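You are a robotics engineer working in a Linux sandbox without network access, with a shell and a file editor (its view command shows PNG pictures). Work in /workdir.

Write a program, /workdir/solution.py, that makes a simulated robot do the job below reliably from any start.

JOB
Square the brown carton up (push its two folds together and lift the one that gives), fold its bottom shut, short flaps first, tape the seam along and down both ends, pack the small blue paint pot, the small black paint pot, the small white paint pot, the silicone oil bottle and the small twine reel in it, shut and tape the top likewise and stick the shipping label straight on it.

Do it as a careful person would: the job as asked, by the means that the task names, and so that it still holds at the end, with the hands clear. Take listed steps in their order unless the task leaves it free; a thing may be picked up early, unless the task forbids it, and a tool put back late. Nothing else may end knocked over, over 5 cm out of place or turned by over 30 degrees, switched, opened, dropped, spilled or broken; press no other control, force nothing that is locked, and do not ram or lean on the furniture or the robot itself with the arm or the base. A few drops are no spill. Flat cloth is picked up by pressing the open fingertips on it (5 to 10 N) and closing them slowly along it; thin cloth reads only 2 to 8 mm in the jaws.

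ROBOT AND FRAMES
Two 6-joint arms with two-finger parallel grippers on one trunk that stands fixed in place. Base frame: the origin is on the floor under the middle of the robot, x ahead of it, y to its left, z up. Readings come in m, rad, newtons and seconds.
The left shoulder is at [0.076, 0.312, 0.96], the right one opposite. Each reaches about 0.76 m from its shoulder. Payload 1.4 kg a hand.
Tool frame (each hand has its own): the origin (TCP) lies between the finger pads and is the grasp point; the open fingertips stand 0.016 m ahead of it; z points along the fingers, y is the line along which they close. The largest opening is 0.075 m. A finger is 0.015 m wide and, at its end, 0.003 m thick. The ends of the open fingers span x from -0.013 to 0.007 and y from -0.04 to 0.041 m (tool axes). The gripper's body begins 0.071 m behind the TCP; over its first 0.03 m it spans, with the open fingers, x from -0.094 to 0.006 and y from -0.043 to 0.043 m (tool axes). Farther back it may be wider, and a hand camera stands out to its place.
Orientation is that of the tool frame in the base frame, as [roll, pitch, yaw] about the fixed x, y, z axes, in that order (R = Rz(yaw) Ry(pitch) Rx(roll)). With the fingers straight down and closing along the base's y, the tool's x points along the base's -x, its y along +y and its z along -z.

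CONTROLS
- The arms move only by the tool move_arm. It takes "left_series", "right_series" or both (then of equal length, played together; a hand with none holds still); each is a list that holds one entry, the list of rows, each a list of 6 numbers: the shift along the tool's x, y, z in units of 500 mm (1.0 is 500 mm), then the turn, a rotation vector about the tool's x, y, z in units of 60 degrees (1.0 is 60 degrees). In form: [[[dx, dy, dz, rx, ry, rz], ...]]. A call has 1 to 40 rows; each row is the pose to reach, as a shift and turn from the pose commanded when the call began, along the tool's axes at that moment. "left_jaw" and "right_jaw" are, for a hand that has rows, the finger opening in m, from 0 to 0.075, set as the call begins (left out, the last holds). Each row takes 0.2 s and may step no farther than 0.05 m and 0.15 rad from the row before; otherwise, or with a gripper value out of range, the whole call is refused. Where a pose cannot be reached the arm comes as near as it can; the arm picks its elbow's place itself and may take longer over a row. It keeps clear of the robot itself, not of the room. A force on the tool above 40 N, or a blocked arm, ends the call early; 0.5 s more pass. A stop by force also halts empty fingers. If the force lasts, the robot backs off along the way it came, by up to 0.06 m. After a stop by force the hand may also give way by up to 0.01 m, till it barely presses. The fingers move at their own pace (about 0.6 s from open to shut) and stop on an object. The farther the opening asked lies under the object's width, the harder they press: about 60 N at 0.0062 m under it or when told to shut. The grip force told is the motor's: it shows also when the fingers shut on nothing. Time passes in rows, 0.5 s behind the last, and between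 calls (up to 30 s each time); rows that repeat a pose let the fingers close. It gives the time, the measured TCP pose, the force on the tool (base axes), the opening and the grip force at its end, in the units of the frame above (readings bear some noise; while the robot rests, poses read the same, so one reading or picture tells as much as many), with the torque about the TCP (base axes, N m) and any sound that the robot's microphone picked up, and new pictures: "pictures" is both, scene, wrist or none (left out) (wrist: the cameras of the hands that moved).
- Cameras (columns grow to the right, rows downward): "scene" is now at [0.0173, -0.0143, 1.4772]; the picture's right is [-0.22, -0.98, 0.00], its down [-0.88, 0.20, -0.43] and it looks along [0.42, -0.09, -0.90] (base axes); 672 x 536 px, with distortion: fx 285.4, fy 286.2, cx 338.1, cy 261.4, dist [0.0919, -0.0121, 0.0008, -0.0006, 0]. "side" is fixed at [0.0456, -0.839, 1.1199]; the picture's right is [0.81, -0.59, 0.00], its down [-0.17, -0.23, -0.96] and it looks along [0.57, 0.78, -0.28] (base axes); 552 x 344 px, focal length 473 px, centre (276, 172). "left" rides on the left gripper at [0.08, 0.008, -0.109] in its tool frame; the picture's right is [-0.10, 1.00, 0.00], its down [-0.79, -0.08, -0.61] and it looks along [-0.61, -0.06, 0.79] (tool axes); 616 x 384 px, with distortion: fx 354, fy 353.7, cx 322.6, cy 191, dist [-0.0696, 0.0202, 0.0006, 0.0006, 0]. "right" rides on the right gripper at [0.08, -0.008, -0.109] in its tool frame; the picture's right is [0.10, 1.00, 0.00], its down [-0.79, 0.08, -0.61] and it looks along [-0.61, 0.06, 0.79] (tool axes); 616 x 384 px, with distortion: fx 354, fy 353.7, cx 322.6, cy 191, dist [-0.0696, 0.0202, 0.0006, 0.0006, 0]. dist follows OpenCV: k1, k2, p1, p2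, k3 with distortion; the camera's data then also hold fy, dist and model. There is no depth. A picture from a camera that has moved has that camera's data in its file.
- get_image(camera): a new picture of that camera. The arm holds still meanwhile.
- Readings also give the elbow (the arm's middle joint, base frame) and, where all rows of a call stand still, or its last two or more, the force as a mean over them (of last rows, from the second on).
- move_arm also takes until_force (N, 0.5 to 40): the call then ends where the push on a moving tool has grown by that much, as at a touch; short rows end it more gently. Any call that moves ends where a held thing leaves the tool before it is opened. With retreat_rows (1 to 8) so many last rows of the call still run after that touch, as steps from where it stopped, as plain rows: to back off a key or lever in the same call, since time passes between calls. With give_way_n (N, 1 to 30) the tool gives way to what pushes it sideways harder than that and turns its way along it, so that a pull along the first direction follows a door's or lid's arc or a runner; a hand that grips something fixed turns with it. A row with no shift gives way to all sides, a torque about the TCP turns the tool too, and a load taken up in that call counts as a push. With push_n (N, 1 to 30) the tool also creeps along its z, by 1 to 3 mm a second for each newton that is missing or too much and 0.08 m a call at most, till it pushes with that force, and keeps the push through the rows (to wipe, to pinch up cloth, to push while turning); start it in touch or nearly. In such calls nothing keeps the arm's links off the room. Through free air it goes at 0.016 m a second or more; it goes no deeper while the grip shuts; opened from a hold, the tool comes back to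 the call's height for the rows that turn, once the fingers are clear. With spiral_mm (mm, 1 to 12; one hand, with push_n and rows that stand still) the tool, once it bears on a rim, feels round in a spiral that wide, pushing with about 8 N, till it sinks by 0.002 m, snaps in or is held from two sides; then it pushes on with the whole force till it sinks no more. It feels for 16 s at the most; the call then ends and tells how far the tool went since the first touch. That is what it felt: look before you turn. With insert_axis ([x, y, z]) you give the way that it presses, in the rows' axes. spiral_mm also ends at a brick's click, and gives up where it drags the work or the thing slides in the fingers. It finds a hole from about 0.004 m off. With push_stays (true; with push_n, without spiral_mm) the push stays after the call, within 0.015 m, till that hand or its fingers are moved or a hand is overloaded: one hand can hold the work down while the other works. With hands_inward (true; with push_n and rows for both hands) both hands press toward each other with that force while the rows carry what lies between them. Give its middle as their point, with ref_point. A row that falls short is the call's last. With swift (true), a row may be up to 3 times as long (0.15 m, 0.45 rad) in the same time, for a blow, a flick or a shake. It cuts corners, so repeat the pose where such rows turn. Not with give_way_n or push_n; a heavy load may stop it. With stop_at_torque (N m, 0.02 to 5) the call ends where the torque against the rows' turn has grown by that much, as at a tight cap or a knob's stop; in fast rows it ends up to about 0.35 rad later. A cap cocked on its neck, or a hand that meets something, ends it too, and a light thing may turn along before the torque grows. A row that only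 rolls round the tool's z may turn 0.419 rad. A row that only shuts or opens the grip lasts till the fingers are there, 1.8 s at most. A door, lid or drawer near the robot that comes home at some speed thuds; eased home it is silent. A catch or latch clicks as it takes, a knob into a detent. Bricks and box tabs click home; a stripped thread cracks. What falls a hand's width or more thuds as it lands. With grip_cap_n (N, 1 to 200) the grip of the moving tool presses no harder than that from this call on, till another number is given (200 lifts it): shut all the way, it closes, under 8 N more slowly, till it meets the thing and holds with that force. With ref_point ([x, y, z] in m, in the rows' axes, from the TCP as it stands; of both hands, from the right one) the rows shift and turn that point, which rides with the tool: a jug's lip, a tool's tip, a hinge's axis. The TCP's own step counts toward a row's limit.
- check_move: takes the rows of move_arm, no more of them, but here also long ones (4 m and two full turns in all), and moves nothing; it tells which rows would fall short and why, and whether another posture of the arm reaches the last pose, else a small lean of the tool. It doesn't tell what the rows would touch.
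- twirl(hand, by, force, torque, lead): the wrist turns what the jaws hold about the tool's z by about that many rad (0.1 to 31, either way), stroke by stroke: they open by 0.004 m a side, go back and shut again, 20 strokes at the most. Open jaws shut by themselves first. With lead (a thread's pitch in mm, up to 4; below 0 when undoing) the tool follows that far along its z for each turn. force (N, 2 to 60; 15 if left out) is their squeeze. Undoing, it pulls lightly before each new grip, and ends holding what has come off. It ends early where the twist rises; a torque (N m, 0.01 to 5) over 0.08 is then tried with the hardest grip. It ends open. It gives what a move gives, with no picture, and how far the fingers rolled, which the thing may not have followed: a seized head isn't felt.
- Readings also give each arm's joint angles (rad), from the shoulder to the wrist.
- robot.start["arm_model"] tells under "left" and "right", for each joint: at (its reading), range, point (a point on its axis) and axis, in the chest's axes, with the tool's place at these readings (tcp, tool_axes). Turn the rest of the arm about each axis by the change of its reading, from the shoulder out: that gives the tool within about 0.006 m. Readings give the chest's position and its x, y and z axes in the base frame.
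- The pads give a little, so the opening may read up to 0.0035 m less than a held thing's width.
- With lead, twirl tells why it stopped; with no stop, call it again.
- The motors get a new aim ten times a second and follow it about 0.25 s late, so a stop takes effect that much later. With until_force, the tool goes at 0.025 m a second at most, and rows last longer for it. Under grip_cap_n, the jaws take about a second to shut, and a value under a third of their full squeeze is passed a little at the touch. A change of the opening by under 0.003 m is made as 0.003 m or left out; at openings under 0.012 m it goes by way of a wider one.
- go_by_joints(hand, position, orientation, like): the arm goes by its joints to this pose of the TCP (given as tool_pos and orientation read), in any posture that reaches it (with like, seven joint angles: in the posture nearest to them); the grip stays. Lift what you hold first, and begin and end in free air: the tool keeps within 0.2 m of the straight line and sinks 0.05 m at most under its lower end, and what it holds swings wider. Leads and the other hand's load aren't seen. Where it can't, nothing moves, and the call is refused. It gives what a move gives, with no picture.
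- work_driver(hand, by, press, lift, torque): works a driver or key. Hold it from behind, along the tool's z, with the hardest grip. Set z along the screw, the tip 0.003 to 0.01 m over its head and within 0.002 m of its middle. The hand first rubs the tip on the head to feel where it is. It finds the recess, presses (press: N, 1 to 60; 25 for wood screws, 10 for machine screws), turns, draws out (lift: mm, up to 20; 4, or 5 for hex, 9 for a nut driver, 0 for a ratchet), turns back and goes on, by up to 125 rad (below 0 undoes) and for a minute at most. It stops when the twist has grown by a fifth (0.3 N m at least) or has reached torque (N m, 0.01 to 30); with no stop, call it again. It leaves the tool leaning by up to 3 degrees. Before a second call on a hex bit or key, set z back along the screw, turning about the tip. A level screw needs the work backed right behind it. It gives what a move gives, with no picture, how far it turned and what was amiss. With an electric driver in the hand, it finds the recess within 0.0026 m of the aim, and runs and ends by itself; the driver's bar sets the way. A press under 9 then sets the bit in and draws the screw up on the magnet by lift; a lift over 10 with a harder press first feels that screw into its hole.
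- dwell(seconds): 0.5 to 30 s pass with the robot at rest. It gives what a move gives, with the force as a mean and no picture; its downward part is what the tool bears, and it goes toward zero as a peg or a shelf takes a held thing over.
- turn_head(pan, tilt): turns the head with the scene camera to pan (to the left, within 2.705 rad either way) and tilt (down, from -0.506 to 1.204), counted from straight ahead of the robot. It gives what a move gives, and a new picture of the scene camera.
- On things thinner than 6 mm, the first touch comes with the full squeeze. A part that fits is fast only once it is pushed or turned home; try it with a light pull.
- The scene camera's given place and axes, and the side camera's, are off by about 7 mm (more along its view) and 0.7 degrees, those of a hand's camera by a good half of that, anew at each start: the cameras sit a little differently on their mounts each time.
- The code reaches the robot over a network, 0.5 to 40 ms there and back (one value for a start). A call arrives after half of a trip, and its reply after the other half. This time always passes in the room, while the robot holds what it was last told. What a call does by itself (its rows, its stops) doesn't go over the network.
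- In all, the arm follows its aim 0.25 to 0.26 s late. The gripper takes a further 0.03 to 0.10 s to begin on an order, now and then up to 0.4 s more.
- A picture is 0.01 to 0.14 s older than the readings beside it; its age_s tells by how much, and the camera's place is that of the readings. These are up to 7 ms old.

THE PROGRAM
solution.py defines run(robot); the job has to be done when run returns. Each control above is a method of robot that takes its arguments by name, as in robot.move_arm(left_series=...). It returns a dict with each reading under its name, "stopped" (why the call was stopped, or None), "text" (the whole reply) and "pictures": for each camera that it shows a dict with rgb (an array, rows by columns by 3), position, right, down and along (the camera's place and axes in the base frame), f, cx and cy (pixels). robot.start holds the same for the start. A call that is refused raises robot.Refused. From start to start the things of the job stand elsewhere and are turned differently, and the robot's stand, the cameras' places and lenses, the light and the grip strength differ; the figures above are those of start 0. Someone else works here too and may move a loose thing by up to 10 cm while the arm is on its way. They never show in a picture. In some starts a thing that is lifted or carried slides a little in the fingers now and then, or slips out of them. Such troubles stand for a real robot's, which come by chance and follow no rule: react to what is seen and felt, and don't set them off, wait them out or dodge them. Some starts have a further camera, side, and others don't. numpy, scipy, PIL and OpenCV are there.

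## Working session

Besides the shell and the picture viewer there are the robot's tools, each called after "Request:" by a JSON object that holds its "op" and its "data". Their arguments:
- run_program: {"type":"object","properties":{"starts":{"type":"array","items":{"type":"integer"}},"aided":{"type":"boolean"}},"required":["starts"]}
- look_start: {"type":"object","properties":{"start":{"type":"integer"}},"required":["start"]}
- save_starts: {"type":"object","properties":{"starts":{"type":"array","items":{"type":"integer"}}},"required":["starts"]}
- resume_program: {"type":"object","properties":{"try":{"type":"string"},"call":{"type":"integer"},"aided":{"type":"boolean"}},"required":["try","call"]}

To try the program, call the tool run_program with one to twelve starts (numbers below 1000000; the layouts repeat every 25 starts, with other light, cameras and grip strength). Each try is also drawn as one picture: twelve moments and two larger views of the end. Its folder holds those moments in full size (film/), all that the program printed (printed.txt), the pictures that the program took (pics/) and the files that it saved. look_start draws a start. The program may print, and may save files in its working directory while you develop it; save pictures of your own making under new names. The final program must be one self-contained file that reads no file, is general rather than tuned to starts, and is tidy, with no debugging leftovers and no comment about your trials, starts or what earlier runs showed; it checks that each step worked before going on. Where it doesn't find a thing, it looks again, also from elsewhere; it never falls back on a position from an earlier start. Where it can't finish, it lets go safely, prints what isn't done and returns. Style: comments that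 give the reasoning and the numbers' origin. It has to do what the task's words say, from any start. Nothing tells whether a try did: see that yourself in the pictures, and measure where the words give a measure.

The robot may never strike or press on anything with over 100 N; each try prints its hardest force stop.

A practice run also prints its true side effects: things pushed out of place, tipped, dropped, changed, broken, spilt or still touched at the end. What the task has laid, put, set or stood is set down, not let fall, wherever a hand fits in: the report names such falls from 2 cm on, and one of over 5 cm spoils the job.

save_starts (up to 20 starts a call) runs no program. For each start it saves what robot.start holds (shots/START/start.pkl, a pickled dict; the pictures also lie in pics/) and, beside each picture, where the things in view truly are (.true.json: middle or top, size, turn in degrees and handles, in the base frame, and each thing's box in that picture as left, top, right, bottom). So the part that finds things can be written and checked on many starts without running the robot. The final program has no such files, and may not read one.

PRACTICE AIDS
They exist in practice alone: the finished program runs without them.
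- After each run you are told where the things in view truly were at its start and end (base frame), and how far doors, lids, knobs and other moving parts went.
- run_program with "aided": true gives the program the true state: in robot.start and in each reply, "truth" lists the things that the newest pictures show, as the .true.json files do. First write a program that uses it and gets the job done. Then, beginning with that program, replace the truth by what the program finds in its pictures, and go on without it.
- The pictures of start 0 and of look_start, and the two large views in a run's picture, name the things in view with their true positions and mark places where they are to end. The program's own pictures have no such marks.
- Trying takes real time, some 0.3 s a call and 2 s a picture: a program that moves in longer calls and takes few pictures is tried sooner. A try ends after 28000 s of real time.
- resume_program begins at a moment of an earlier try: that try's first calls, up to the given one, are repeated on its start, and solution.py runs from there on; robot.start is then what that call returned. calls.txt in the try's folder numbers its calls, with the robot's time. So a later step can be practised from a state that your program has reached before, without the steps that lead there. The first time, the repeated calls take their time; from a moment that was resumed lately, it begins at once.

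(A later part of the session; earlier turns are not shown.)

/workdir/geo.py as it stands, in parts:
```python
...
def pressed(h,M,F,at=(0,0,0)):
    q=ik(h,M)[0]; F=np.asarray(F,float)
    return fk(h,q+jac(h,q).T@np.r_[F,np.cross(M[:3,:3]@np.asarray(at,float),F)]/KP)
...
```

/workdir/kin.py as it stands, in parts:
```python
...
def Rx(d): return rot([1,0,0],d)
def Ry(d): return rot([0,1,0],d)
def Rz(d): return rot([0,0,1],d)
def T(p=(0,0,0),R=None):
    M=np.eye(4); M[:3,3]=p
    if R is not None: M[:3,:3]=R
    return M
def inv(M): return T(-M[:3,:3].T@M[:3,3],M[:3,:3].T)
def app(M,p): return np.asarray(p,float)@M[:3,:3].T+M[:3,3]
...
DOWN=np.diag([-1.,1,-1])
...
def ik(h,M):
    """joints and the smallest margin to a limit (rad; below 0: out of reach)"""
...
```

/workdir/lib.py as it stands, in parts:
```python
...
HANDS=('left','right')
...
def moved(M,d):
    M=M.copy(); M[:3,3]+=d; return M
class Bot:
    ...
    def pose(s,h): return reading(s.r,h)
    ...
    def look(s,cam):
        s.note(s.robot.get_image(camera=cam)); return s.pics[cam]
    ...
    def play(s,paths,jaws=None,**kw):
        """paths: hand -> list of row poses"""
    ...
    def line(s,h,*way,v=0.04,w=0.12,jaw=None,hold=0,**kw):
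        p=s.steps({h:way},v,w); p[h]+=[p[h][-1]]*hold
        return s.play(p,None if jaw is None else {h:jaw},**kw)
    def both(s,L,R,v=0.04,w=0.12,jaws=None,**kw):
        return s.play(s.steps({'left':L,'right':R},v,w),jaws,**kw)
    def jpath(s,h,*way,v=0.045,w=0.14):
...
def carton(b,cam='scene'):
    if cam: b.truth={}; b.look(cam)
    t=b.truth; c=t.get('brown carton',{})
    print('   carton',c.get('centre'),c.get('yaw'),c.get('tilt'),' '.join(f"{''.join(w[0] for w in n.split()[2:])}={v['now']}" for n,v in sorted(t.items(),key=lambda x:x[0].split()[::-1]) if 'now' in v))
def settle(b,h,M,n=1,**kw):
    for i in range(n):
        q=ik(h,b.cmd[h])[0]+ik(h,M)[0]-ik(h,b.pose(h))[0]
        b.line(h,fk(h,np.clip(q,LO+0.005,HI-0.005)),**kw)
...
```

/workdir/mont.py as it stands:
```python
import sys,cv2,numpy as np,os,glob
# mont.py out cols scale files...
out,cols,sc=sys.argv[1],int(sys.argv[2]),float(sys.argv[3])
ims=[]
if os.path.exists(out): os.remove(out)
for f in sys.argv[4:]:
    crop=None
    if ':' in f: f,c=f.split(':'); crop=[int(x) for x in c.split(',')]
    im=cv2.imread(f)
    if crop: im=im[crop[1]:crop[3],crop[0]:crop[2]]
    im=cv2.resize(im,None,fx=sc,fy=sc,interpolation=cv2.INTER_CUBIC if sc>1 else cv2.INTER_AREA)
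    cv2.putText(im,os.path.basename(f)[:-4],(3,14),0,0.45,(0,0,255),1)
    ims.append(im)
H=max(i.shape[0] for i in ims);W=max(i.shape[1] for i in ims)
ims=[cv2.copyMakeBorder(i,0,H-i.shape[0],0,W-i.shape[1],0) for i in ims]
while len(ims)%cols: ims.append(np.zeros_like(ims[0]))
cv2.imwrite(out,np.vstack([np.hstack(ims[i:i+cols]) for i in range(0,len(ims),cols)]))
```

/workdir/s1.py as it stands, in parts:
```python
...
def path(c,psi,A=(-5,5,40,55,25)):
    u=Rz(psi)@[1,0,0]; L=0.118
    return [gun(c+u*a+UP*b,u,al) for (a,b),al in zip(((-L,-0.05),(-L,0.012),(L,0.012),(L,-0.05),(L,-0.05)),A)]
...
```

```bash
cd /workdir; R=$(ls -d runs/* | tail -1); cat $R/out.txt; python3 mont.py v/m.png 3 0.8 $(ls $R/pics/*side.png | tail -3)
```

```text
[2] t5.3  left p [ 0.472 -0.001  0.764] err [ 4.5 -1.8 10.2] [-0.1 -1.   0.1] F [-0.6, 1.1, 2.8] o 0.0 38.2 
[2] t5.3  right p [ 0.47  -0.4    0.759] err [ 0.5 -0.5  7.2] [-0.5 -0.1 -0.2] F [-0.7, 1.4, 1.6] o 0.0 38.2 
[3] t7.0  left p [ 0.469 -0.021  0.766] err [12.  31.5 -0.3] [ 5.9 -0.7  3.2] F [1.2, 7.8, 6.4] o 0.0 38.6 
[3] t7.0  right p [ 0.47  -0.382  0.76 ] err [ 14.  -39.6   7.3] [-8.9 -3.7 -0.5] F [-0.9, -7.5, 4.3] o 0.0 38.6 
   carton [0.475, -0.117, 0.742] -90.0 0 lbf=0.0 rbf=-0.0 ltf=0.0 rtf=-0.0 bw=178.0 lw=2.0 rw=2.0
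[4] t8.4  left p [ 0.47  -0.024  0.767] err [ 16.   62.6 -21.6] [12.1  0.8  6.6] F [0.4, 12.2, 4.9] o 0.0 37.7 
[4] t8.4  right p [ 0.469 -0.38   0.76 ] err [ 22.5 -67.9  -1.4] [-14.8  -6.3  -0.6] F [-0.4, -11.4, 4.5] o 0.0 39.0 
   carton [0.475, -0.117, 0.742] -90.0 0 lbf=0.0 rbf=-0.0 ltf=0.0 rtf=-0.0 bw=178.0 lw=2.0 rw=2.0
[5] t9.5  left p [ 0.47  -0.025  0.768] err [ 19.5  77.2 -33.1] [15.1  1.4  8.5] F [-0.8, 16.5, 5.9] o 0.0 38.7 
[5] t9.5  right p [ 0.469 -0.379  0.761] err [ 24.  -82.2 -17.4] [-18.4  -7.3  -0.3] F [-1.1, -15.4, -0.4] o 0.0 37.6 
   carton [0.475, -0.117, 0.742] -90.0 0 lbf=0.0 rbf=-0.0 ltf=0.0 rtf=-0.0 bw=178.0 lw=2.0 rw=2.0
[6] t10.3  left p [ 0.47  -0.025  0.768] err [ 19.5  77.3 -33.2] [15.1  1.4  8.5] F [-0.9, 15.3, 5.6] o 0.0 38.0 
[6] t10.3  right p [ 0.469 -0.379  0.762] err [ 23.8 -82.3 -24. ] [-18.3  -7.1  -0.3] F [2.6, -17.0, -1.1] o 0.0 37.9 
   carton [0.475, -0.117, 0.742] -90.0 0 lbf=0.0 rbf=-0.0 ltf=0.0 rtf=-0.0 bw=178.0 lw=2.0 rw=2.0
[7] t11.2  left p [ 0.47  -0.024  0.768] err [ 19.6  77.4 -33.2] [15.1  1.4  8.5] F [-1.4, 16.8, 5.2] o 0.0 38.2 
[7] t11.2  right p [ 0.469 -0.379  0.765] err [ 22.4 -82.7 -31.9] [-18.3  -6.9  -0.2] F [-0.7, -17.6, -0.6] o 0.0 38.2 
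   carton [0.475, -0.117, 0.743] -90.0 1 lbf=0.0 rbf=-0.0 ltf=0.0 rtf=-0.0 bw=178.0 lw=2.0 rw=2.0
[8] t13.3  left p [ 0.47  -0.018  0.764] err [ 6.3  8.2 11.3] [ 1.6 -0.4  0.6] F [-0.3, 4.7, 1.8] o 0.0 37.7 
[8] t13.3  right p [ 0.465 -0.375  0.841] err [ -4.6 -14.4 -13.3] [-3.2  1.2 -0. ] F [1.0, -3.0, -1.1] o 0.0 38.7 
   carton [0.474, -0.115, 0.765] -91.0 13 fbf=0.0 lbf=0.0 rbf=-0.0 ltf=0.0 rtf=-0.0 bw=178.0 lw=2.0 rw=2.0
[9] t14.5  left p [ 0.472 -0.025  0.762] err [ 8.5 40.5 10.1] [5.1 2.1 2.8] F [-3.7, 14.7, 10.7] o 0.0 38.2 
[9] t14.5  right p [ 0.469 -0.37   0.872] err [ -0.2 -21.3 -11.9] [-4.7 -0.1 -0.4] F [-0.3, -4.8, 0.6] o 0.0 38.8 
   carton [0.477, -0.116, 0.774] -91.0 18 fbf=0.0 lbf=0.0 rbf=-0.0 ltf=0.0 rtf=-0.0 bw=178.0 lw=2.0 rw=2.0
  STOP stopped in row 3 (left hand): the force on the tool passed its limit at 40 N (the readings are from after the stop); the commanded pose is now the measured one
[10] t15.9  left p [ 0.475 -0.024  0.763] err [0. 0. 0.] [0. 0. 0.] F [0.0, 0.5, 0.5] o 0.0 38.0 
[10] t15.9  right p [ 0.475 -0.376  0.875] err [0. 0. 0.] [0. 0. 0.] F [-0.4, -0.1, -0.6] o 0.0 38.1 
   carton [0.482, -0.124, 0.742] -91.0 0 fbf=0.0 lbf=0.1 rbf=-0.0 ftf=0.0 ltf=0.1 bw=178.0 lw=2.0 rw=2.0
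  STOP stopped in row 6 (left hand): the force on the tool passed its limit at 40 N (the readings are from after the stop); the commanded pose is now the measured one
[11] t17.4  left p [ 0.481 -0.068  0.765] err [0. 0. 0.] [0. 0. 0.] F [0.8, -0.5, 0.3] o 0.0 37.8 
[11] t17.4  right p [ 0.471 -0.35   0.876] err [0. 0. 0.] [0. 0. 0.] F [-1.5, -0.1, -0.1] o 0.0 38.1 
   carton [0.482, -0.169, 0.742] -91.0 0 bbf=0.3 lbf=0.1 rbf=-0.0 ftf=0.0 ltf=0.1 bw=178.0 lw=2.0 rw=2.0
   carton [0.478, -0.176, 0.742] -89.0 0 bbf=0.3 lbf=0.1 rbf=0.0 btf=0.3 bw=178.0 lw=2.0 rw=2.0
[13] t20.9 115 right p [ 0.471 -0.314  0.853] err [ 2.1 -1.4 -4.5] [0.2 0.2 0.3] F [3.1, -1.0, -1.0] o 0.0 38.2 
   carton [0.478, -0.176, 0.742] -89.0 0 bbf=0.3 fbf=0.0 rbf=0.0 btf=0.3 ftf=0.0 bw=178.0 lw=2.0 rw=2.0
[14] t21.8 130 right p [ 0.47  -0.296  0.83 ] err [ 0.8 -2.6 -5.3] [0.2 0.6 0.5] F [1.9, -1.0, -1.0] o 0.0 38.1 
   carton [0.478, -0.176, 0.742] -89.0 0 bbf=0.3 fbf=0.0 rbf=0.0 btf=0.3 ftf=0.0 bw=178.0 lw=2.0 rw=2.0
[15] t22.8 145 right p [ 0.471 -0.28   0.812] err [ 2.  -2.7 -3. ] [ 0.  -0.   0.2] F [2.5, -0.5, -0.9] o 0.0 38.0 
   carton [0.478, -0.176, 0.742] -89.0 0 bbf=0.3 fbf=0.0 rbf=0.0 btf=0.3 ftf=0.0 bw=178.0 lw=2.0 rw=2.0
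[16] t23.7 130 right p [ 0.468 -0.294  0.828] err [-1.6 -1.2 -7.8] [-0.6  0.9 -0.1] F [-0.5, 1.3, -1.3] o 0.0 38.6 
   carton [0.478, -0.176, 0.742] -89.0 0 bbf=0.3 fbf=0.0 rbf=0.0 btf=0.3 ftf=0.0 bw=178.0 lw=2.0 rw=2.0
[17] t24.8 110 right p [ 0.467 -0.323  0.857] err [-2.  -1.  -3.6] [-0.8  0.2 -0.3] F [-2.0, 0.2, -0.3] o 0.0 38.3 
   carton [0.478, -0.176, 0.742] -89.0 0 bbf=0.3 fbf=0.0 lbf=0.1 rbf=0.0 btf=0.3 bw=178.0 lw=2.0 rw=2.0
[18] t25.9 90 right p [ 0.469 -0.361  0.876] err [-0.2 -0.4  1.3] [-1.  -0.3  0. ] F [0.4, 0.7, 0.9] o 0.0 38.8 
   carton [0.478, -0.176, 0.742] -89.0 0 bbf=0.3 lbf=0.1 rbf=0.0 btf=0.3 bw=178.0 lw=2.0 rw=2.0
[19] t27.1 70 right p [ 0.471 -0.402  0.869] err [ 1.4 -0.6  3.1] [-0.9 -0.6 -0.1] F [-2.6, 2.2, -0.2] o 0.0 38.5 
   carton [0.478, -0.176, 0.742] -89.0 0 bbf=0.3 lbf=0.1 rbf=0.0 btf=0.3 bw=178.0 lw=2.0 rw=2.0
[20] t28.2 50 right p [ 0.471 -0.437  0.847] err [2.  0.  3.8] [-0.5 -0.7 -0.1] F [-2.5, 2.7, 0.6] o 0.0 38.5 
   carton [0.478, -0.176, 0.742] -89.0 0 bbf=0.3 lbf=0.1 rbf=0.0 btf=0.3 bw=178.0 lw=2.0 rw=2.0
```

```bash
cd /workdir; cat runs/008_start15/solution.py | tail -22; cat runs/008_start15/out.txt | cut -c1-150 | head -24; cat > solution.py <<'E'
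import sys; sys.path.insert(0,'/workdir')
from lib import *
from geo import *
def run(robot):
    sys.stdout=open('out.txt','w',buffering=1)
    b=Bot(robot)
    K=T([0.475,-0.122,0.74],Rz(0))
    def tip(p,R): return K@T(p,R)@T([0.003,0,-0.016])
    RL=lambda t:Rx(-t)@Ry(-18)@DOWN
    RR=lambda t:Rx(t)@Ry(-10)@DOWN
    at=[0,0,0.016]
    b.play({'left':b.jpath('left',tip([0,0.118,0.12],RL(20))),'right':b.jpath('right',tip([0,-0.272,0.12],RR(15)))},{'left':0,'right':0})
    for tl,hl,tr,hr in ((25,0,25,0.008),(25,0,25,0.004),(25,0,5,0),(5,0,5,0),(5,0,25,0.006),(25,0.004,25,0.008),(14,0,14,0),(25,0,-5,0),(35,0,40,0)):
        b.look('scene'); c=b.truth['brown carton']; K=T([*c['centre'][:2],0.74],Rz(c['yaw']+90)); carton(b,None)
        b.both([tip([0,0.122,0.04],RL(tl)),tip([0,0.12,-0.002],RL(tl))],[tip([0,-0.274,0.04],RR(tr)),tip([0,-0.272,-0.004],RR(tr))],v=0.02)
        z0={h:app(b.pose(h),[-0.003,0,0.016])[2]-0.74 for h in HANDS}
        ML=tip([0,0.115,z0['left']+hl],RL(tl)); MR=tip([0,-0.267,z0['right']+hr],RR(tr))
        if hl: b.line('left',moved(ML,[0,0,0.01])); settle(b,'left',ML,2)
        if hr: b.line('right',moved(MR,[0,0,0.01])); settle(b,'right',MR,2)
        print('trial',tl,hl,tr,hr,'z0',z0)
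        for F,up in ((5,0),(9,0),(11,0.005),(13,0.01),(15,0.015),(17,0.02),(17,0.04)):
            r=b.both([pressed('left',moved(ML,[0,-0.012,0]),[0,-F,0 if hl else -2],at)],[pressed('right',moved(MR,[0,0.012,up]),[0,F,0 if (up or hr) else -1],at)],v=0.012,w=0.05)
            P={h:app(inv(K)@b.pose(h),[-0.003,0,0.016]) for h in HANDS}; g=P['left'][1]-P['right'][1]
            print('   ',F,up,'gap %.1f'%(g*1000),'z %.1f %.1f'%((P['left'][2]-z0['left'])*1000,(P['right'][2]-z0['right'])*1000),b.r['right_ft_force'])
            if g<0.35 or r['stopped']: break
        carton(b)
        b.both([tip([0,0.115,0.0],RL(tl))],[tip([0,-0.27,0.02],RR(tr))],v=0.015)
        b.both([tip([0,0.122,0.04],RL(tl))],[tip([0,-0.28,0.06],RR(tr))],v=0.015)
E
```

```text
import sys; sys.path.insert(0,'/workdir')
from lib import *
from geo import *
def run(robot):
    sys.stdout=open('out.txt','w',buffering=1)
    b=Bot(robot)
    K=T([0.475,-0.122,0.74],Rz(0))
    def tip(p,R): return K@T(p,R)@T([0.003,0,-0.016])
    RL=lambda t:Rx(-t)@Ry(-18)@DOWN
    RR=lambda t:Rx(t)@DOWN
    b.play({'left':b.jpath('left',tip([0,0.118,0.12],RL(20))),'right':b.jpath('right',tip([0,-0.272,0.12],RR(15)))},{'left':0,'right':0})
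    b.both([tip([0,0.118,0.002],RL(20))],[tip([0,-0.272,0.0],RR(15))],v=0.02);b.show('left');b.show('right')
    at=[0,0,0.016]
    for F,z in ((4,0.003),(8,0.006),(10,0.015),(13,0.022),(16,0.026),(20,0.03)):
        b.both([pressed('left',tip([0,0.10,0.005],RL(25)),[0,-F,-3],at)],[pressed('right',tip([0,-0.268,z],RR(20)),[0,F,2],at)],v=0.01,w=0.04);b.show('left');b.show('right');carton(b)
        if b.truth['brown carton left wall']['now']>10: break
    b.look('side')
[2] t5.1  left p [ 0.472 -0.     0.764] err [ 5.1 -1.2  8.8] [-0.  -1.1  0.2] F [0.5, -0.9, 0.5] o 0.0 38.2 
[2] t5.1  right p [ 0.474 -0.399  0.762] err [ 2.1 -1.3  6.4] [-0.8 -0.5 -0.3] F [-0.4, 0.9, 0.6] o 0.0 38.2 
[3] t6.6  left p [ 0.468 -0.018  0.763] err [ 9.7 12.3  8.3] [ 2.3 -1.3  1.3] F [1.1, 4.4, 5.1] o 0.0 38.6 
[3] t6.6  right p [ 0.47  -0.382  0.767] err [ 1.1 -9.7 -0.2] [-3.  -0.8  0.2] F [-2.2, -1.2, -0.8] o 0.0 38.7 
   carton [0.477, -0.115, 0.742] -91.0 0 lbf=0.0 rbf=-0.0 ltf=0.0 rtf=-0.0 bw=178.0 lw=2.0 rw=2.0
[4] t7.8  left p [ 0.468 -0.019  0.764] err [10.4 33.9 -4.3] [ 6.4 -0.2  3.3] F [-0.6, 7.9, 5.4] o 0.0 37.8 
[4] t7.8  right p [ 0.47  -0.38   0.769] err [  5.2 -29.4  -5.9] [-6.8 -2.   0.6] F [-0.1, -4.6, 0.2] o 0.0 38.4 
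   carton [0.477, -0.115, 0.742] -91.0 0 lbf=0.0 rbf=-0.0 ltf=0.0 rtf=-0.0 bw=178.0 lw=2.0 rw=2.0
[5] t8.7  left p [ 0.468 -0.02   0.765] err [ 11.6  44.5 -11. ] [8.5 0.3 4.3] F [-0.2, 10.3, 7.5] o 0.0 38.6 
[5] t8.7  right p [ 0.468 -0.379  0.771] err [  4.9 -39.2 -15.5] [-8.5 -2.3  0.9] F [1.9, -8.9, -1.4] o 0.0 37.7 
   carton [0.476, -0.115, 0.743] -91.0 0 fbf=0.0 lbf=0.0 rbf=-0.0 ltf=0.0 rtf=-0.0 bw=178.0 lw=2.0 rw=2.0
[6] t9.6  left p [ 0.468 -0.021  0.765] err [ 13.8  59.6 -21.7] [11.5  0.9  6. ] F [1.5, 13.8, 6.1] o 0.0 38.2 
[6] t9.6  right p [ 0.465 -0.378  0.777] err [  4.3 -52.9 -21.1] [-11.   -2.5   1.9] F [-0.6, -9.9, -0.5] o 0.0 38.2 
   carton [0.475, -0.115, 0.743] -92.0 1 fbf=0.0 lbf=0.0 rbf=-0.0 ltf=0.0 rtf=-0.0 bw=176.3 lw=3.7 rw=3.7
[7] t10.5  left p [ 0.469 -0.022  0.766] err [ 17.1  74.4 -32.8] [14.6  1.6  7.9] F [0.2, 14.4, 5.3] o 0.0 38.0 
[7] t10.5  right p [ 0.464 -0.376  0.78 ] err [  5.5 -65.8 -27.2] [-13.7  -3.5   2.4] F [-1.7, -13.7, -0.3] o 0.0 37.9 
   carton [0.474, -0.115, 0.742] -92.0 0 fbf=0.0 lbf=0.0 rbf=-0.0 ltf=0.0 rtf=-0.0 bw=173.6 lw=6.4 rw=6.4
  STOP stopped in row 3 (left hand): the arm was blocked (hand on something outside); the commanded pose is now the measured one
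[8] t12.2  left p [ 0.469 -0.018  0.765] err [0. 0. 0.] [0. 0. 0.] F [1.1, 1.1, -0.8] o 0.0 38.3 
[8] t12.2  right p [ 0.465 -0.383  0.787] err [0. 0. 0.] [0. 0. 0.] F [-0.6, 0.4, 0.4] o 0.0 38.5 
   carton [0.476, -0.116, 0.742] -92.0 0 fbf=-0.0 lbf=0.0 rbf=-0.0 ltf=0.0 rtf=-0.0 bw=178.0 lw=2.0 rw=2.0
```

Request:
{"op": "run_program", "data": {"starts": [15], "aided": true}}

```text
start 15: the program ran to its end; ended at 75 s after 77 calls; force stops 1, the hardest at 40 N; side effects: pk label is still touched; picture: runs/016_start15/film.png
truly, at the start (base frame, m): brown carton middle [0.475, -0.122, 0.742], turned -90.0 degrees; small blue paint pot middle [0.383, 0.095, 0.776], turned 95.0 degrees; brown carton inside top [0.43, -0.122, 0.821], turned -90.0 degrees; small black paint pot middle [0.366, 0.171, 0.776], turned 103.0 degrees; small white paint pot middle [0.349, 0.247, 0.776], turned 111.0 degrees; silicone oil bottle middle [0.454, 0.144, 0.783], turned 103.0 degrees; small twine reel middle [0.434, 0.232, 0.772], turned -77.0 degrees; shipping label middle [0.589, 0.14, 0.815], turned -90.0 degrees; brown carton left bottom flap middle [0.389, -0.094, 0.748], turned to 0.0 degrees (shut 90.0, open 0.0); brown carton front bottom flap middle [0.385, -0.122, 0.742], turned to 0.0 degrees (shut 90.0, open 0.0); brown carton left wall middle [0.475, -0.094, 0.748], turned to 2.0 degrees (shut 90.0, open 0.0); brown carton back bottom flap middle [0.385, -0.277, 0.751], turned to 0.0 degrees (shut 90.0, open 0.0); brown carton right bottom flap middle [0.389, -0.305, 0.744], turned to -0.0 degrees (shut 90.0, open 0.0); brown carton back wall middle [0.475, -0.277, 0.751], turned to 178.0 degrees (shut 90.0, open 0.0); brown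 carton right wall middle [0.475, -0.305, 0.744], turned to 2.0 degrees (shut 90.0, open 0.0); brown carton left top flap middle [0.561, -0.094, 0.748], turned to 0.0 degrees (shut 90.0, open 0.0)
truly, at the end (base frame, m): brown carton middle [0.473, -0.025, 0.742], turned -100.0 degrees; small blue paint pot middle [0.373, 0.13, 0.776], turned 90.0 degrees; brown carton inside top [0.429, -0.018, 0.821], turned -100.0 degrees; small black paint pot middle [0.362, 0.207, 0.776], turned 98.0 degrees; small white paint pot middle [0.352, 0.284, 0.776], turned 106.0 degrees; silicone oil bottle middle [0.448, 0.173, 0.783], turned 98.0 degrees; small twine reel middle [0.436, 0.262, 0.772], turned -82.0 degrees; shipping label middle [0.582, 0.154, 0.813], turned -81.0 degrees; brown carton left wall middle [0.478, 0.002, 0.748], turned to 2.0 degrees (shut 90.0, open 0.0); brown carton left bottom flap middle [0.393, 0.017, 0.748], turned to 0.0 degrees (shut 90.0, open 0.0); brown carton right wall middle [0.442, -0.205, 0.744], turned to 2.0 degrees (shut 90.0, open 0.0); brown carton left top flap middle [0.563, -0.012, 0.748], turned to 0.0 degrees (shut 90.0, open 0.0); label feeder middle [0.615, 0.14, 0.777], turned -90.0 degrees; brown carton right bottom flap middle [0.357, -0.19, 0.744], turned to -0.0 degrees (shut 90.0, open 0.0); order board middle [0.404, 0.213, 0.743], turned 97.0 degrees; brown carton back wall middle [0.447, -0.178, 0.751], turned to 178.0 degrees (shut 90.0, open 0.0)
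truly, parts that move: brown carton left bottom flap turns from 90 (shut) to 0 (open) degrees: 0 at the start, 0 to 0 on the way, 0 at the end; brown carton front bottom flap turns from 90 (shut) to 0 (open) degrees: 0 at the start, 0 to 0 on the way, -0 at the end; brown carton left wall turns from 90 (shut) to 0 (open) degrees: 2 at the start, 2 to 2 on the way, 2 at the end; brown carton back bottom flap turns from 90 (shut) to 0 (open) degrees: 0 at the start, 0 to 0 on the way, 0 at the end; brown carton right bottom flap turns from 90 (shut) to 0 (open) degrees: -0 at the start, -0 to -0 on the way, -0 at the end; brown carton back wall turns from 90 (shut) to 0 (open) degrees: 178 at the start, 178 to 178 on the way, 178 at the end; brown carton right wall turns from 90 (shut) to 0 (open) degrees: 2 at the start, 2 to 2 on the way, 2 at the end; brown carton left top flap turns from 90 (shut) to 0 (open) degrees: 0 at the start, 0 to 0 on the way, 0 at the end
```

```bash
cd /workdir; R=$(ls -d runs/* | tail -1); cat $R/out.txt | sed 's/np.float64//g; s/[a-z]*f=[-0-9.]* //g' | cut -c1-110
```

```text
   carton [0.475, -0.122, 0.742] -90.0 0 bw=178.0 lw=2.0 rw=2.0
trial 25 0 25 0.008 z0 {'left': (0.009814277211195654), 'right': (0.0060612300766313965)}
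    5 0 gap 351.9 z 1.1 10.0 [-0.1, -3.9, 0.8]
    9 0 gap 348.8 z 2.1 10.1 [-0.4, -7.8, 1.9]
   carton [0.476, -0.111, 0.742] -90.0 0 bw=178.0 lw=2.0 rw=2.0
   carton [0.476, -0.112, 0.742] -90.0 0 bw=178.0 lw=2.0 rw=2.0
trial 25 0 25 0.004 z0 {'left': (0.00974134308142438), 'right': (0.005798368091058381)}
    5 0 gap 352.2 z 2.6 4.9 [-0.1, -5.2, 1.0]
    9 0 gap 349.1 z 3.4 4.9 [0.7, -8.4, 0.1]
   carton [0.478, -0.102, 0.742] -91.0 0 bw=178.0 lw=2.0 rw=2.0
   carton [0.477, -0.102, 0.742] -92.0 0 bw=178.0 lw=2.0 rw=2.0
trial 25 0 5 0 z0 {'left': (0.009897357910453985), 'right': (0.0021218037202409556)}
    5 0 gap 353.3 z 2.9 0.5 [0.3, -5.8, 2.4]
    9 0 gap 350.3 z 3.1 0.5 [1.5, -9.6, 0.9]
    11 0.005 gap 348.8 z 3.6 0.9 [1.6, -11.8, -0.2]
   carton [0.476, -0.094, 0.742] -92.0 0 bw=178.0 lw=2.0 rw=2.0
   carton [0.474, -0.094, 0.742] -93.0 0 bw=178.0 lw=2.0 rw=2.0
trial 5 0 5 0 z0 {'left': (0.009110305289976472), 'right': (0.002092228279571784)}
    5 0 gap 351.5 z 2.9 0.3 [0.7, -7.0, 2.4]
    9 0 gap 348.7 z 3.4 0.1 [0.4, -10.0, 2.5]
   carton [0.474, -0.093, 0.742] -93.0 0 bw=178.0 lw=2.0 rw=2.0
   carton [0.472, -0.091, 0.742] -95.0 0 bw=178.0 lw=2.0 rw=2.0
trial 5 0 25 0.006 z0 {'left': (0.009078374690404067), 'right': (0.005858596868361876)}
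    5 0 gap 350.1 z 1.8 6.9 [1.0, -6.4, 0.8]
    9 0 gap 346.4 z 2.5 7.1 [-0.5, -8.7, -0.1]
   carton [0.477, -0.082, 0.743] -97.0 0 bw=178.0 lw=2.0 rw=2.0
   carton [0.475, -0.082, 0.742] -98.0 0 bw=178.0 lw=2.0 rw=2.0
trial 25 0.004 25 0.008 z0 {'left': (0.017108307496124575), 'right': (0.005617422747970835)}
    5 0 gap 319.0 z 18.8 10.6 [1.6, -2.0, 0.5]
   carton [0.484, -0.062, 0.742] -100.0 0 bw=178.0 lw=2.0 rw=2.0
   carton [0.484, -0.061, 0.742] -99.0 0 bw=178.0 lw=2.0 rw=2.0
trial 14 0 14 0 z0 {'left': (0.015501361846560369), 'right': (0.0032802245958731824)}
    5 0 gap 353.0 z -1.0 0.5 [0.6, -5.9, 3.4]
    9 0 gap 349.3 z 0.4 0.6 [0.2, -10.4, 1.8]
   carton [0.485, -0.06, 0.743] -100.0 1 bw=178.0 lw=2.0 rw=2.0
   carton [0.482, -0.06, 0.742] -101.0 0 bw=178.0 lw=2.0 rw=2.0
trial 25 0 -5 0 z0 {'left': (0.026792127734510562), 'right': (0.002056855000978297)}
    5 0 gap 325.1 z 8.5 -0.5 [-0.4, -2.3, -0.2]
   carton [0.476, -0.037, 0.742] -100.0 0 bw=178.0 lw=2.0 rw=2.0
   carton [0.476, -0.037, 0.742] -100.0 0 bw=178.0 lw=2.0 rw=2.0
  STOP stopped in row 10 (right hand): the force on the tool passed its limit at 40 N (the readings are from a
trial 35 0 40 0 z0 {'left': (0.035142154050990304), 'right': (0.0112631862863668)}
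    5 0 gap 336.9 z -2.1 -2.1 [0.8, -3.3, -0.7]
   carton [0.473, -0.025, 0.742] -100.0 0 bw=178.0 lw=2.0 rw=2.0
```

```bash
cd /workdir; cat > solution.py <<'E'
import sys; sys.path.insert(0,'/workdir')
from lib import *
from geo import *
def run(robot):
    sys.stdout=open('out.txt','w',buffering=1)
    b=Bot(robot)
    K=T([0.475,-0.122,0.74],Rz(0))
    def tip(p,R): return K@T(p,R)@T([0.003,0,-0.016])
    RL=lambda t:Rx(-t)@Ry(-18)@DOWN
    RR=lambda t:Rx(t)@Ry(-10)@DOWN
    at=[0,0,0.016]
    b.play({'left':b.jpath('left',tip([0,0.118,0.12],RL(20))),'right':b.jpath('right',tip([0,-0.272,0.12],RR(15)))},{'left':0,'right':0})
    for tl,hl,tr,hr in ((25,0,25,0.008),(25,0,25,0.004),(25,0,25,0),(25,0,5,0),(5,0,5,0),(5,0,25,0.006),(25,0.003,25,0.008),(14,0,14,0),(25,0,-5,0),(35,0,40,0.006)):
        b.both([tip([0,0.122,0.04],RL(tl)),tip([0,0.12,-0.002],RL(tl))],[tip([0,-0.274,0.04],RR(tr)),tip([0,-0.272,-0.004],RR(tr))],v=0.02)
        z0={h:app(b.pose(h),[-0.003,0,0.016])[2]-0.74 for h in HANDS}
        ML=tip([0,0.115,z0['left']+hl],RL(tl)); MR=tip([0,-0.267,z0['right']+hr],RR(tr))
        if hl: b.line('left',moved(ML,[0,0,0.01])); settle(b,'left',ML,2)
        if hr: b.line('right',moved(MR,[0,0,0.01])); settle(b,'right',MR,2)
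        print('trial',tl,hl,tr,hr,'z0',np.round(list(z0.values()),4))
        for F,up in ((5,0),(7,0.03),(9,0.03),(11,0.03),(13,0.03),(15,0.03),(16.5,0.03)):
            r=b.both([pressed('left',moved(ML,[0,-0.022,0]),[0,-F,0 if hl else -2],at)],[pressed('right',moved(MR,[0,0.014,up]),[0,F,1 if up else 0 if hr else -1],at)],v=0.012,w=0.05)
            P={h:app(inv(K)@b.pose(h),[-0.003,0,0.016]) for h in HANDS}; g=P['left'][1]-P['right'][1]
            b.look('scene'); lw=[v['now'] for n,v in b.truth.items() if n.endswith('left wall')][0]
            print('   ',F,'gap %.1f'%(g*1000),'z %.1f %.1f'%((P['left'][2]-z0['left'])*1000,(P['right'][2]-z0['right'])*1000),b.r['right_ft_force'][1],lw,b.truth['brown carton']['tilt'])
            if lw>5 or r['stopped']: break
        b.both([tip([0,0.105,0.0],RL(tl))],[tip([0,-0.262,0.01],RR(tr))],v=0.015)
        b.both([tip([0,0.122,0.04],RL(tl))],[tip([0,-0.28,0.04],RR(tr))],v=0.015); carton(b)
E
```

```text
(no output)
```

Request:
{"op": "run_program", "data": {"starts": [15], "aided": true}}

```text
start 15: the program ran to its end; ended at 134 s after 183 calls; force stops 0; side effects: none; picture: runs/017_start15/film.png
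truly, at the start (base frame, m): brown carton middle [0.475, -0.122, 0.742], turned -90.0 degrees; small blue paint pot middle [0.383, 0.095, 0.776], turned 95.0 degrees; brown carton inside top [0.43, -0.122, 0.821], turned -90.0 degrees; small black paint pot middle [0.366, 0.171, 0.776], turned 103.0 degrees; small white paint pot middle [0.349, 0.247, 0.776], turned 111.0 degrees; silicone oil bottle middle [0.454, 0.144, 0.783], turned 103.0 degrees; small twine reel middle [0.434, 0.232, 0.772], turned -77.0 degrees; shipping label middle [0.589, 0.14, 0.815], turned -90.0 degrees; brown carton left bottom flap middle [0.389, -0.094, 0.748], turned to 0.0 degrees (shut 90.0, open 0.0); brown carton front bottom flap middle [0.385, -0.122, 0.742], turned to 0.0 degrees (shut 90.0, open 0.0); brown carton left wall middle [0.475, -0.094, 0.748], turned to 2.0 degrees (shut 90.0, open 0.0); brown carton back bottom flap middle [0.385, -0.277, 0.751], turned to 0.0 degrees (shut 90.0, open 0.0); brown carton right bottom flap middle [0.389, -0.305, 0.744], turned to -0.0 degrees (shut 90.0, open 0.0); brown carton back wall middle [0.475, -0.277, 0.751], turned to 178.0 degrees (shut 90.0, open 0.0); brown carton right wall middle [0.475, -0.305, 0.744], turned to 2.0 degrees (shut 90.0, open 0.0); brown carton left top flap middle [0.561, -0.094, 0.748], turned to 0.0 degrees (shut 90.0, open 0.0)
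truly, at the end (base frame, m): brown carton middle [0.483, -0.059, 0.742], turned -98.0 degrees; small blue paint pot middle [0.383, 0.095, 0.776], turned 94.0 degrees; brown carton inside top [0.439, -0.053, 0.821], turned -98.0 degrees; small black paint pot middle [0.366, 0.171, 0.776], turned 102.0 degrees; small white paint pot middle [0.349, 0.247, 0.776], turned 110.0 degrees; silicone oil bottle middle [0.454, 0.144, 0.783], turned 102.0 degrees; small twine reel middle [0.434, 0.232, 0.772], turned -78.0 degrees; shipping label middle [0.589, 0.14, 0.815], turned -90.0 degrees; brown carton left wall middle [0.487, -0.032, 0.748], turned to 2.0 degrees (shut 90.0, open 0.0); brown carton left bottom flap middle [0.402, -0.02, 0.748], turned to 0.1 degrees (shut 90.0, open 0.0); brown carton front bottom flap middle [0.394, -0.047, 0.742], turned to 0.1 degrees (shut 90.0, open 0.0); brown carton left top flap middle [0.572, -0.043, 0.748], turned to 0.1 degrees (shut 90.0, open 0.0); red tape gun middle [0.506, -0.512, 0.769], turned -1.0 degrees; brown carton front top flap middle [0.573, -0.071, 0.742], turned to 0.0 degrees (shut 90.0, open 0.0); brown carton right wall middle [0.459, -0.24, 0.744], turned to 2.0 degrees (shut 90.0, open 0.0); brown carton right top flap middle [0.545, -0.251, 0.744], turned to 0.0 degrees (shut 90.0, open 0.0)
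truly, parts that move: brown carton left bottom flap turns from 90 (shut) to 0 (open) degrees: 0 at the start, 0 to 0.1 on the way, 0.1 at the end; brown carton front bottom flap turns from 90 (shut) to 0 (open) degrees: 0 at the start, 0 to 0.1 on the way, 0.1 at the end; brown carton left wall turns from 90 (shut) to 0 (open) degrees: 2 at the start, 2 to 9.2 on the way, 2 at the end; brown carton back bottom flap turns from 90 (shut) to 0 (open) degrees: 0 at the start, 0 to 0.3 on the way, 0.3 at the end; brown carton right bottom flap turns from 90 (shut) to 0 (open) degrees: -0 at the start, -0.1 to 0.1 on the way, 0 at the end; brown carton back wall turns from 90 (shut) to 0 (open) degrees: 178 at the start, 170.8 to 178 on the way, 178 at the end; brown carton right wall turns from 90 (shut) to 0 (open) degrees: 2 at the start, 2 to 9.2 on the way, 2 at the end; brown carton left top flap turns from 90 (shut) to 0 (open) degrees: 0 at the start, 0 to 0.1 on the way, 0.1 at the end
```

```bash
cd /workdir; R=$(ls -d runs/* | tail -1); cat $R/out.txt | sed 's/np.float64//g; s/[a-z]*f=[-0-9.]* //g' | cut -c1-110
```

```text
trial 25 0 25 0.008 z0 [0.011 0.006]
    5 gap 350.8 z 0.5 9.3 -5.9 2.0 0
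    7 gap 347.5 z 1.4 32.4 -7.1 2.0 4
    9 gap 345.9 z 1.9 34.5 -9.4 2.0 4
    11 gap 343.9 z 2.3 35.4 -10.5 2.0 4
    13 gap 341.8 z 2.7 37.5 -13.0 9.2 1
   carton [0.476, -0.113, 0.742] -91.0 0 bw=178.0 lw=2.0 rw=2.0
trial 25 0 25 0.004 z0 [0.01  0.006]
    5 gap 350.2 z 0.9 3.2 -6.3 2.0 0
    7 gap 347.4 z 1.0 28.8 -8.0 2.0 4
    9 gap 345.9 z 1.7 31.3 -8.9 2.0 4
    11 gap 344.3 z 2.5 31.7 -11.3 2.0 4
    13 gap 343.3 z 2.4 32.7 -12.6 2.0 5
    15 gap 341.7 z 2.7 33.6 -14.4 2.0 5
    16.5 gap 340.2 z 3.2 33.9 -16.5 2.0 5
   carton [0.477, -0.114, 0.742] -91.0 0 bw=178.0 lw=2.0 rw=2.0
trial 25 0 25 0 z0 [0.01  0.006]
    5 gap 350.2 z 1.1 0.9 -6.7 2.0 0
    7 gap 347.2 z 1.9 24.3 -7.8 2.0 4
    9 gap 345.8 z 1.9 27.2 -10.0 2.0 4
    11 gap 344.1 z 2.3 31.0 -9.3 2.0 5
    13 gap 342.4 z 2.4 31.4 -13.1 2.0 5
    15 gap 341.2 z 3.2 31.5 -14.4 2.0 5
    16.5 gap 339.9 z 3.5 32.6 -15.7 2.0 5
   carton [0.474, -0.118, 0.742] -90.0 0 bw=178.0 lw=2.0 rw=2.0
trial 25 0 5 0 z0 [0.01  0.003]
    5 gap 352.0 z 1.4 0.1 -6.2 2.0 0
    7 gap 348.9 z 1.7 23.8 -7.5 2.0 4
    9 gap 346.8 z 2.2 25.9 -9.7 2.0 4
    11 gap 345.4 z 2.7 26.5 -11.8 2.0 4
    13 gap 344.0 z 2.5 27.5 -14.4 2.0 4
    15 gap 342.3 z 2.8 28.3 -15.9 2.0 4
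    16.5 gap 341.2 z 3.5 28.8 -16.3 2.0 5
   carton [0.473, -0.119, 0.742] -90.0 0 bw=178.0 lw=2.0 rw=2.0
trial 5 0 5 0 z0 [0.009 0.003]
    5 gap 350.0 z 2.0 -0.2 -7.6 2.0 0
    7 gap 347.0 z 2.4 24.1 -7.6 2.0 4
    9 gap 345.3 z 3.2 25.4 -10.3 2.0 4
  STOP stopped in row 2 (left hand): the arm was blocked (hand on something outside); the commanded pose is no
    11 gap 359.7 z 1.5 25.9 0.3 2.0 0
   carton [0.472, -0.118, 0.742] -91.0 0 bw=178.0 lw=2.0 rw=2.0
trial 5 0 25 0.006 z0 [0.01  0.006]
    5 gap 347.3 z 2.0 8.5 -8.3 2.0 0
    7 gap 345.2 z 1.4 30.9 -8.2 2.0 3
    9 gap 343.5 z 1.8 33.4 -10.8 2.0 4
  STOP stopped in row 2 (left hand): the arm was blocked; the commanded pose is now the measured one
    11 gap 357.0 z 0.2 31.8 -0.9 2.0 0
   carton [0.471, -0.116, 0.742] -92.0 0 bw=178.0 lw=2.0 rw=2.0
trial 25 0.003 25 0.008 z0 [0.011 0.007]
    5 gap 279.4 z 28.1 10.0 -1.4 2.0 0
    7 gap 254.1 z 34.0 43.5 0.3 2.0 0
    9 gap 232.8 z 39.9 48.6 0.3 2.0 0
    11 gap 214.1 z 44.4 53.3 -0.5 2.0 0
    13 gap 193.6 z 51.7 59.1 -0.2 2.0 0
    15 gap 173.1 z 60.3 63.1 -1.1 2.0 0
    16.5 gap 157.9 z 64.9 67.2 -0.2 2.0 0
   carton [0.472, -0.075, 0.742] -94.0 0 lw=2.0 rw=2.0
trial 14 0 14 0 z0 [0.017 0.005]
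    5 gap 280.7 z 13.8 0.9 -0.3 2.0 0
    7 gap 251.2 z 17.4 32.0 -0.5 2.0 0
    9 gap 230.6 z 21.8 36.2 0.6 2.0 0
    11 gap 206.5 z 28.5 40.2 0.4 2.0 0
    13 gap 184.1 z 33.3 44.1 0.8 2.0 0
    15 gap 160.9 z 40.4 48.1 -1.4 2.0 0
    16.5 gap 142.1 z 46.0 51.1 -1.0 2.0 0
   carton [0.48, -0.058, 0.742] -97.0 0 lw=2.0 rw=2.0
trial 25 0 -5 0 z0 [0.019 0.005]
    5 gap 284.0 z 12.4 -3.1 -1.4 2.0 0
    7 gap 261.3 z 17.8 25.3 -1.2 2.0 0
    9 gap 238.7 z 23.2 27.4 -0.8 2.0 0
    11 gap 218.4 z 28.8 28.6 -0.5 2.0 0
    13 gap 195.1 z 36.3 30.3 1.0 2.0 0
    15 gap 175.1 z 42.3 31.8 -0.6 2.0 0
    16.5 gap 156.7 z 47.5 33.2 -0.9 2.0 0
   carton [0.481, -0.063, 0.742] -97.0 0 lw=2.0 rw=2.0
trial 35 0 40 0.006 z0 [0.019 0.018]
    5 gap 290.7 z 12.4 11.4 -0.4 2.0 0
    7 gap 272.0 z 17.2 47.6 -0.9 2.0 0
    9 gap 254.1 z 23.0 53.5 -0.8 2.0 0
    11 gap 237.0 z 28.2 58.2 0.5 2.0 0
    13 gap 220.6 z 34.4 62.1 -0.7 2.0 0
    15 gap 203.5 z 41.0 67.4 -0.5 2.0 0
    16.5 gap 188.2 z 46.5 72.7 1.5 2.0 0
   carton [0.483, -0.059, 0.742] -98.0 0 lw=2.0 rw=2.0
```

```bash
cd /workdir; cat > solution.py <<'E'
import sys; sys.path.insert(0,'/workdir')
from lib import *
from geo import *
def run(robot):
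    sys.stdout=open('out.txt','w',buffering=1)
    b=Bot(robot)
    K=T([0.475,-0.122,0.74],Rz(0))
    def tip(p,R): return K@T(p,R)@T([0.003,0,-0.016])
    RL=lambda t,l:Rx(-t)@Ry(-l)@DOWN
    RR=lambda t,l=8:Rx(t)@Ry(-l)@DOWN
    at=[0,0,0.016]
    b.play({'left':b.jpath('left',tip([0,0.118,0.12],RL(20,18))),'right':b.jpath('right',tip([0,-0.272,0.12],RR(15)))},{'left':0,'right':0})
    for tl,ll in ((25,18),(25,2),(40,2),(14,8)):
      for hr in (0.004,0.006,0.008,0.010,0.012):
        tr=27
        b.look('scene'); c=b.truth['brown carton']; K=T([*c['centre'][:2],0.74],Rz(c['yaw']+90)); sh=c['centre'][1]+0.122
        b.both([tip([0,0.122,0.04],RL(tl,ll)),tip([0,0.12,-0.002],RL(tl,ll))],[tip([0,-0.274,0.04],RR(tr)),tip([0,-0.272,-0.004],RR(tr))],v=0.02)
        z0={h:app(b.pose(h),[-0.003,0,0.016])[2]-0.74 for h in HANDS}
        ML=tip([0,0.115,z0['left']],RL(tl,ll)); MR=tip([0,-0.27,z0['right']+hr],RR(tr))
        b.line('right',moved(MR,[0,0,0.01])); settle(b,'right',MR,2); off=ik('right',b.cmd['right'])[0]-ik('right',b.pose('right'))[0]
        out=f'left {tl} {ll} hr {hr} z0 {np.round(list(z0.values()),4)} z {app(b.pose("right"),[-0.003,0,0.016])[2]-0.74-z0["right"]:.4f}'
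        for F,up in ((5,0),(8,0.025),(11,0.025),(14,0.025),(16.5,0.025)):
            r=b.both([pressed('left',moved(ML,[0,-0.020-sh,0]),[0,-F,-2],at)],[pressed('right',moved(MR,[0,0.016-sh,up]),[0,F,1 if up else 0],at)],v=0.012,w=0.05)
            P={h:app(inv(K)@b.pose(h),[-0.003,0,0.016]) for h in HANDS}; g=P['left'][1]-P['right'][1]
            if not up:
                out+=' z1 %.1f gap %.0f'%((P['right'][2]-z0['right'])*1000,g*1000)
                if g<0.34: out+=' slipped'; break
                continue
            b.look('scene'); lw=[v['now'] for n,v in b.truth.items() if n.endswith('left wall')][0]
            out+=f' | {F}:{lw}'
            if lw>4 or r['stopped']: break
        print(out)
        b.both([tip([0,0.105-sh,0.0],RL(tl,ll))],[tip([0,-0.262-sh,0.01],RR(tr))],v=0.015)
        b.both([tip([0,0.122-sh,0.04],RL(tl,ll))],[tip([0,-0.28-sh,0.04],RR(tr))],v=0.015)
E
```

```text
(no output)
```

Request:
{"op": "run_program", "data": {"starts": [15], "aided": true}}

```text
start 15: the program ran to its end; ended at 174 s after 169 calls; force stops 2, the hardest at 40 N; side effects: none; picture: runs/018_start15/film.png
truly, at the start (base frame, m): brown carton middle [0.475, -0.122, 0.742], turned -90.0 degrees; small blue paint pot middle [0.383, 0.095, 0.776], turned 95.0 degrees; brown carton inside top [0.43, -0.122, 0.821], turned -90.0 degrees; small black paint pot middle [0.366, 0.171, 0.776], turned 103.0 degrees; small white paint pot middle [0.349, 0.247, 0.776], turned 111.0 degrees; silicone oil bottle middle [0.454, 0.144, 0.783], turned 103.0 degrees; small twine reel middle [0.434, 0.232, 0.772], turned -77.0 degrees; shipping label middle [0.589, 0.14, 0.815], turned -90.0 degrees; brown carton left bottom flap middle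 [0.389, -0.094, 0.748], turned to 0.0 degrees (shut 90.0, open 0.0); brown carton front bottom flap middle [0.385, -0.122, 0.742], turned to 0.0 degrees (shut 90.0, open 0.0); brown carton left wall middle [0.475, -0.094, 0.748], turned to 2.0 degrees (shut 90.0, open 0.0); brown carton back bottom flap middle [0.385, -0.277, 0.751], turned to 0.0 degrees (shut 90.0, open 0.0); brown carton right bottom flap middle [0.389, -0.305, 0.744], turned to -0.0 degrees (shut 90.0, open 0.0); brown carton back wall middle [0.475, -0.277, 0.751], turned to 178.0 degrees (shut 90.0, open 0.0); brown carton right wall middle [0.475, -0.305, 0.744], turned to 2.0 degrees (shut 90.0, open 0.0); brown carton left top flap middle [0.561, -0.094, 0.748], turned to 0.0 degrees (shut 90.0, open 0.0)
truly, at the end (base frame, m): brown carton middle [0.468, -0.182, 0.742], turned -87.0 degrees; small blue paint pot middle [0.383, 0.095, 0.776], turned 95.0 degrees; brown carton inside top [0.423, -0.184, 0.821], turned -87.0 degrees; small black paint pot middle [0.366, 0.171, 0.776], turned 103.0 degrees; small white paint pot middle [0.349, 0.247, 0.776], turned 111.0 degrees; silicone oil bottle middle [0.454, 0.144, 0.783], turned 103.0 degrees; small twine reel middle [0.434, 0.232, 0.772], turned -77.0 degrees; shipping label middle [0.589, 0.14, 0.815], turned -90.0 degrees; brown carton right wall middle [0.477, -0.364, 0.744], turned to 2.0 degrees (shut 90.0, open 0.0); brown carton back wall middle [0.476, -0.337, 0.751], turned to 178.0 degrees (shut 90.0, open 0.0); brown carton right bottom flap middle [0.391, -0.368, 0.744], turned to 0.1 degrees (shut 90.0, open 0.0); brown carton right top flap middle [0.563, -0.36, 0.744], turned to 0.0 degrees (shut 90.0, open 0.0);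 brown carton back bottom flap middle [0.386, -0.341, 0.751], turned to 0.0 degrees (shut 90.0, open 0.0); brown carton back top flap middle [0.566, -0.332, 0.751], turned to 0.0 degrees (shut 90.0, open 0.0); red tape gun middle [0.504, -0.525, 0.769], turned -8.0 degrees; brown carton left wall middle [0.466, -0.154, 0.748], turned to 2.0 degrees (shut 90.0, open 0.0)
truly, parts that move: brown carton left bottom flap turns from 90 (shut) to 0 (open) degrees: 0 at the start, 0 to 0 on the way, 0 at the end; brown carton front bottom flap turns from 90 (shut) to 0 (open) degrees: 0 at the start, 0 to 0.1 on the way, 0.1 at the end; brown carton left wall turns from 90 (shut) to 0 (open) degrees: 2 at the start, 2 to 2 on the way, 2 at the end; brown carton back bottom flap turns from 90 (shut) to 0 (open) degrees: 0 at the start, 0 to 0 on the way, 0 at the end; brown carton right bottom flap turns from 90 (shut) to 0 (open) degrees: -0 at the start, -0 to 0.1 on the way, 0.1 at the end; brown carton back wall turns from 90 (shut) to 0 (open) degrees: 178 at the start, 178 to 178 on the way, 178 at the end; brown carton right wall turns from 90 (shut) to 0 (open) degrees: 2 at the start, 2 to 2 on the way, 2 at the end; brown carton left top flap turns from 90 (shut) to 0 (open) degrees: 0 at the start, 0 to 0 on the way, 0 at the end
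```

```bash
cd /workdir; R=$(ls -d runs/* | tail -1); cat $R/out.txt | cut -c1-150
```

```text
left 25 18 hr 0.004 z0 [0.01  0.006] z 0.0059 z1 5.4 gap 351 | 8:2.0 | 11:2.0 | 14:2.0 | 16.5:2.0
  STOP stopped in row 4 (left hand): the force on the tool passed its limit at 40 N (the readings are from after the stop); the commanded pose is now 
left 25 18 hr 0.006 z0 [0.011 0.007] z 0.0079 z1 8.4 gap 312 slipped
left 25 18 hr 0.008 z0 [0.014 0.006] z 0.0106 z1 15.5 gap 300 slipped
  STOP stopped in row 5 (left hand): the force on the tool passed its limit at 40 N (the readings are from after the stop); the commanded pose is now 
left 25 18 hr 0.01 z0 [0.012 0.013] z 0.0111 z1 8.2 gap 305 slipped
left 25 18 hr 0.012 z0 [0.01  0.015] z 0.0147 z1 10.2 gap 302 slipped
left 25 2 hr 0.004 z0 [0.004 0.016] z 0.0060 z1 1.9 gap 304 slipped
left 25 2 hr 0.006 z0 [0.007 0.016] z 0.0063 z1 4.1 gap 303 slipped
left 25 2 hr 0.008 z0 [0.006 0.013] z 0.0120 z1 6.7 gap 307 slipped
left 25 2 hr 0.01 z0 [0.006 0.016] z 0.0112 z1 7.5 gap 304 slipped
left 25 2 hr 0.012 z0 [0.006 0.018] z 0.0176 z1 8.9 gap 303 slipped
left 40 2 hr 0.004 z0 [0.005 0.019] z 0.0094 z1 2.3 gap 307 slipped
left 40 2 hr 0.006 z0 [0.005 0.022] z 0.0091 z1 3.1 gap 306 slipped
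left 40 2 hr 0.008 z0 [0.005 0.022] z 0.0107 z1 7.0 gap 307 slipped
left 40 2 hr 0.01 z0 [0.005 0.022] z 0.0109 z1 8.4 gap 306 slipped
left 40 2 hr 0.012 z0 [0.006 0.02 ] z 0.0160 z1 9.9 gap 304 slipped
left 14 8 hr 0.004 z0 [0.007 0.021] z 0.0083 z1 3.0 gap 296 slipped
left 14 8 hr 0.006 z0 [0.007 0.025] z 0.0080 z1 4.3 gap 293 slipped
left 14 8 hr 0.008 z0 [0.007 0.025] z 0.0101 z1 6.6 gap 290 slipped
left 14 8 hr 0.01 z0 [0.007 0.024] z 0.0121 z1 8.6 gap 290 slipped
left 14 8 hr 0.012 z0 [0.007 0.025] z 0.0164 z1 9.2 gap 290 slipped
```

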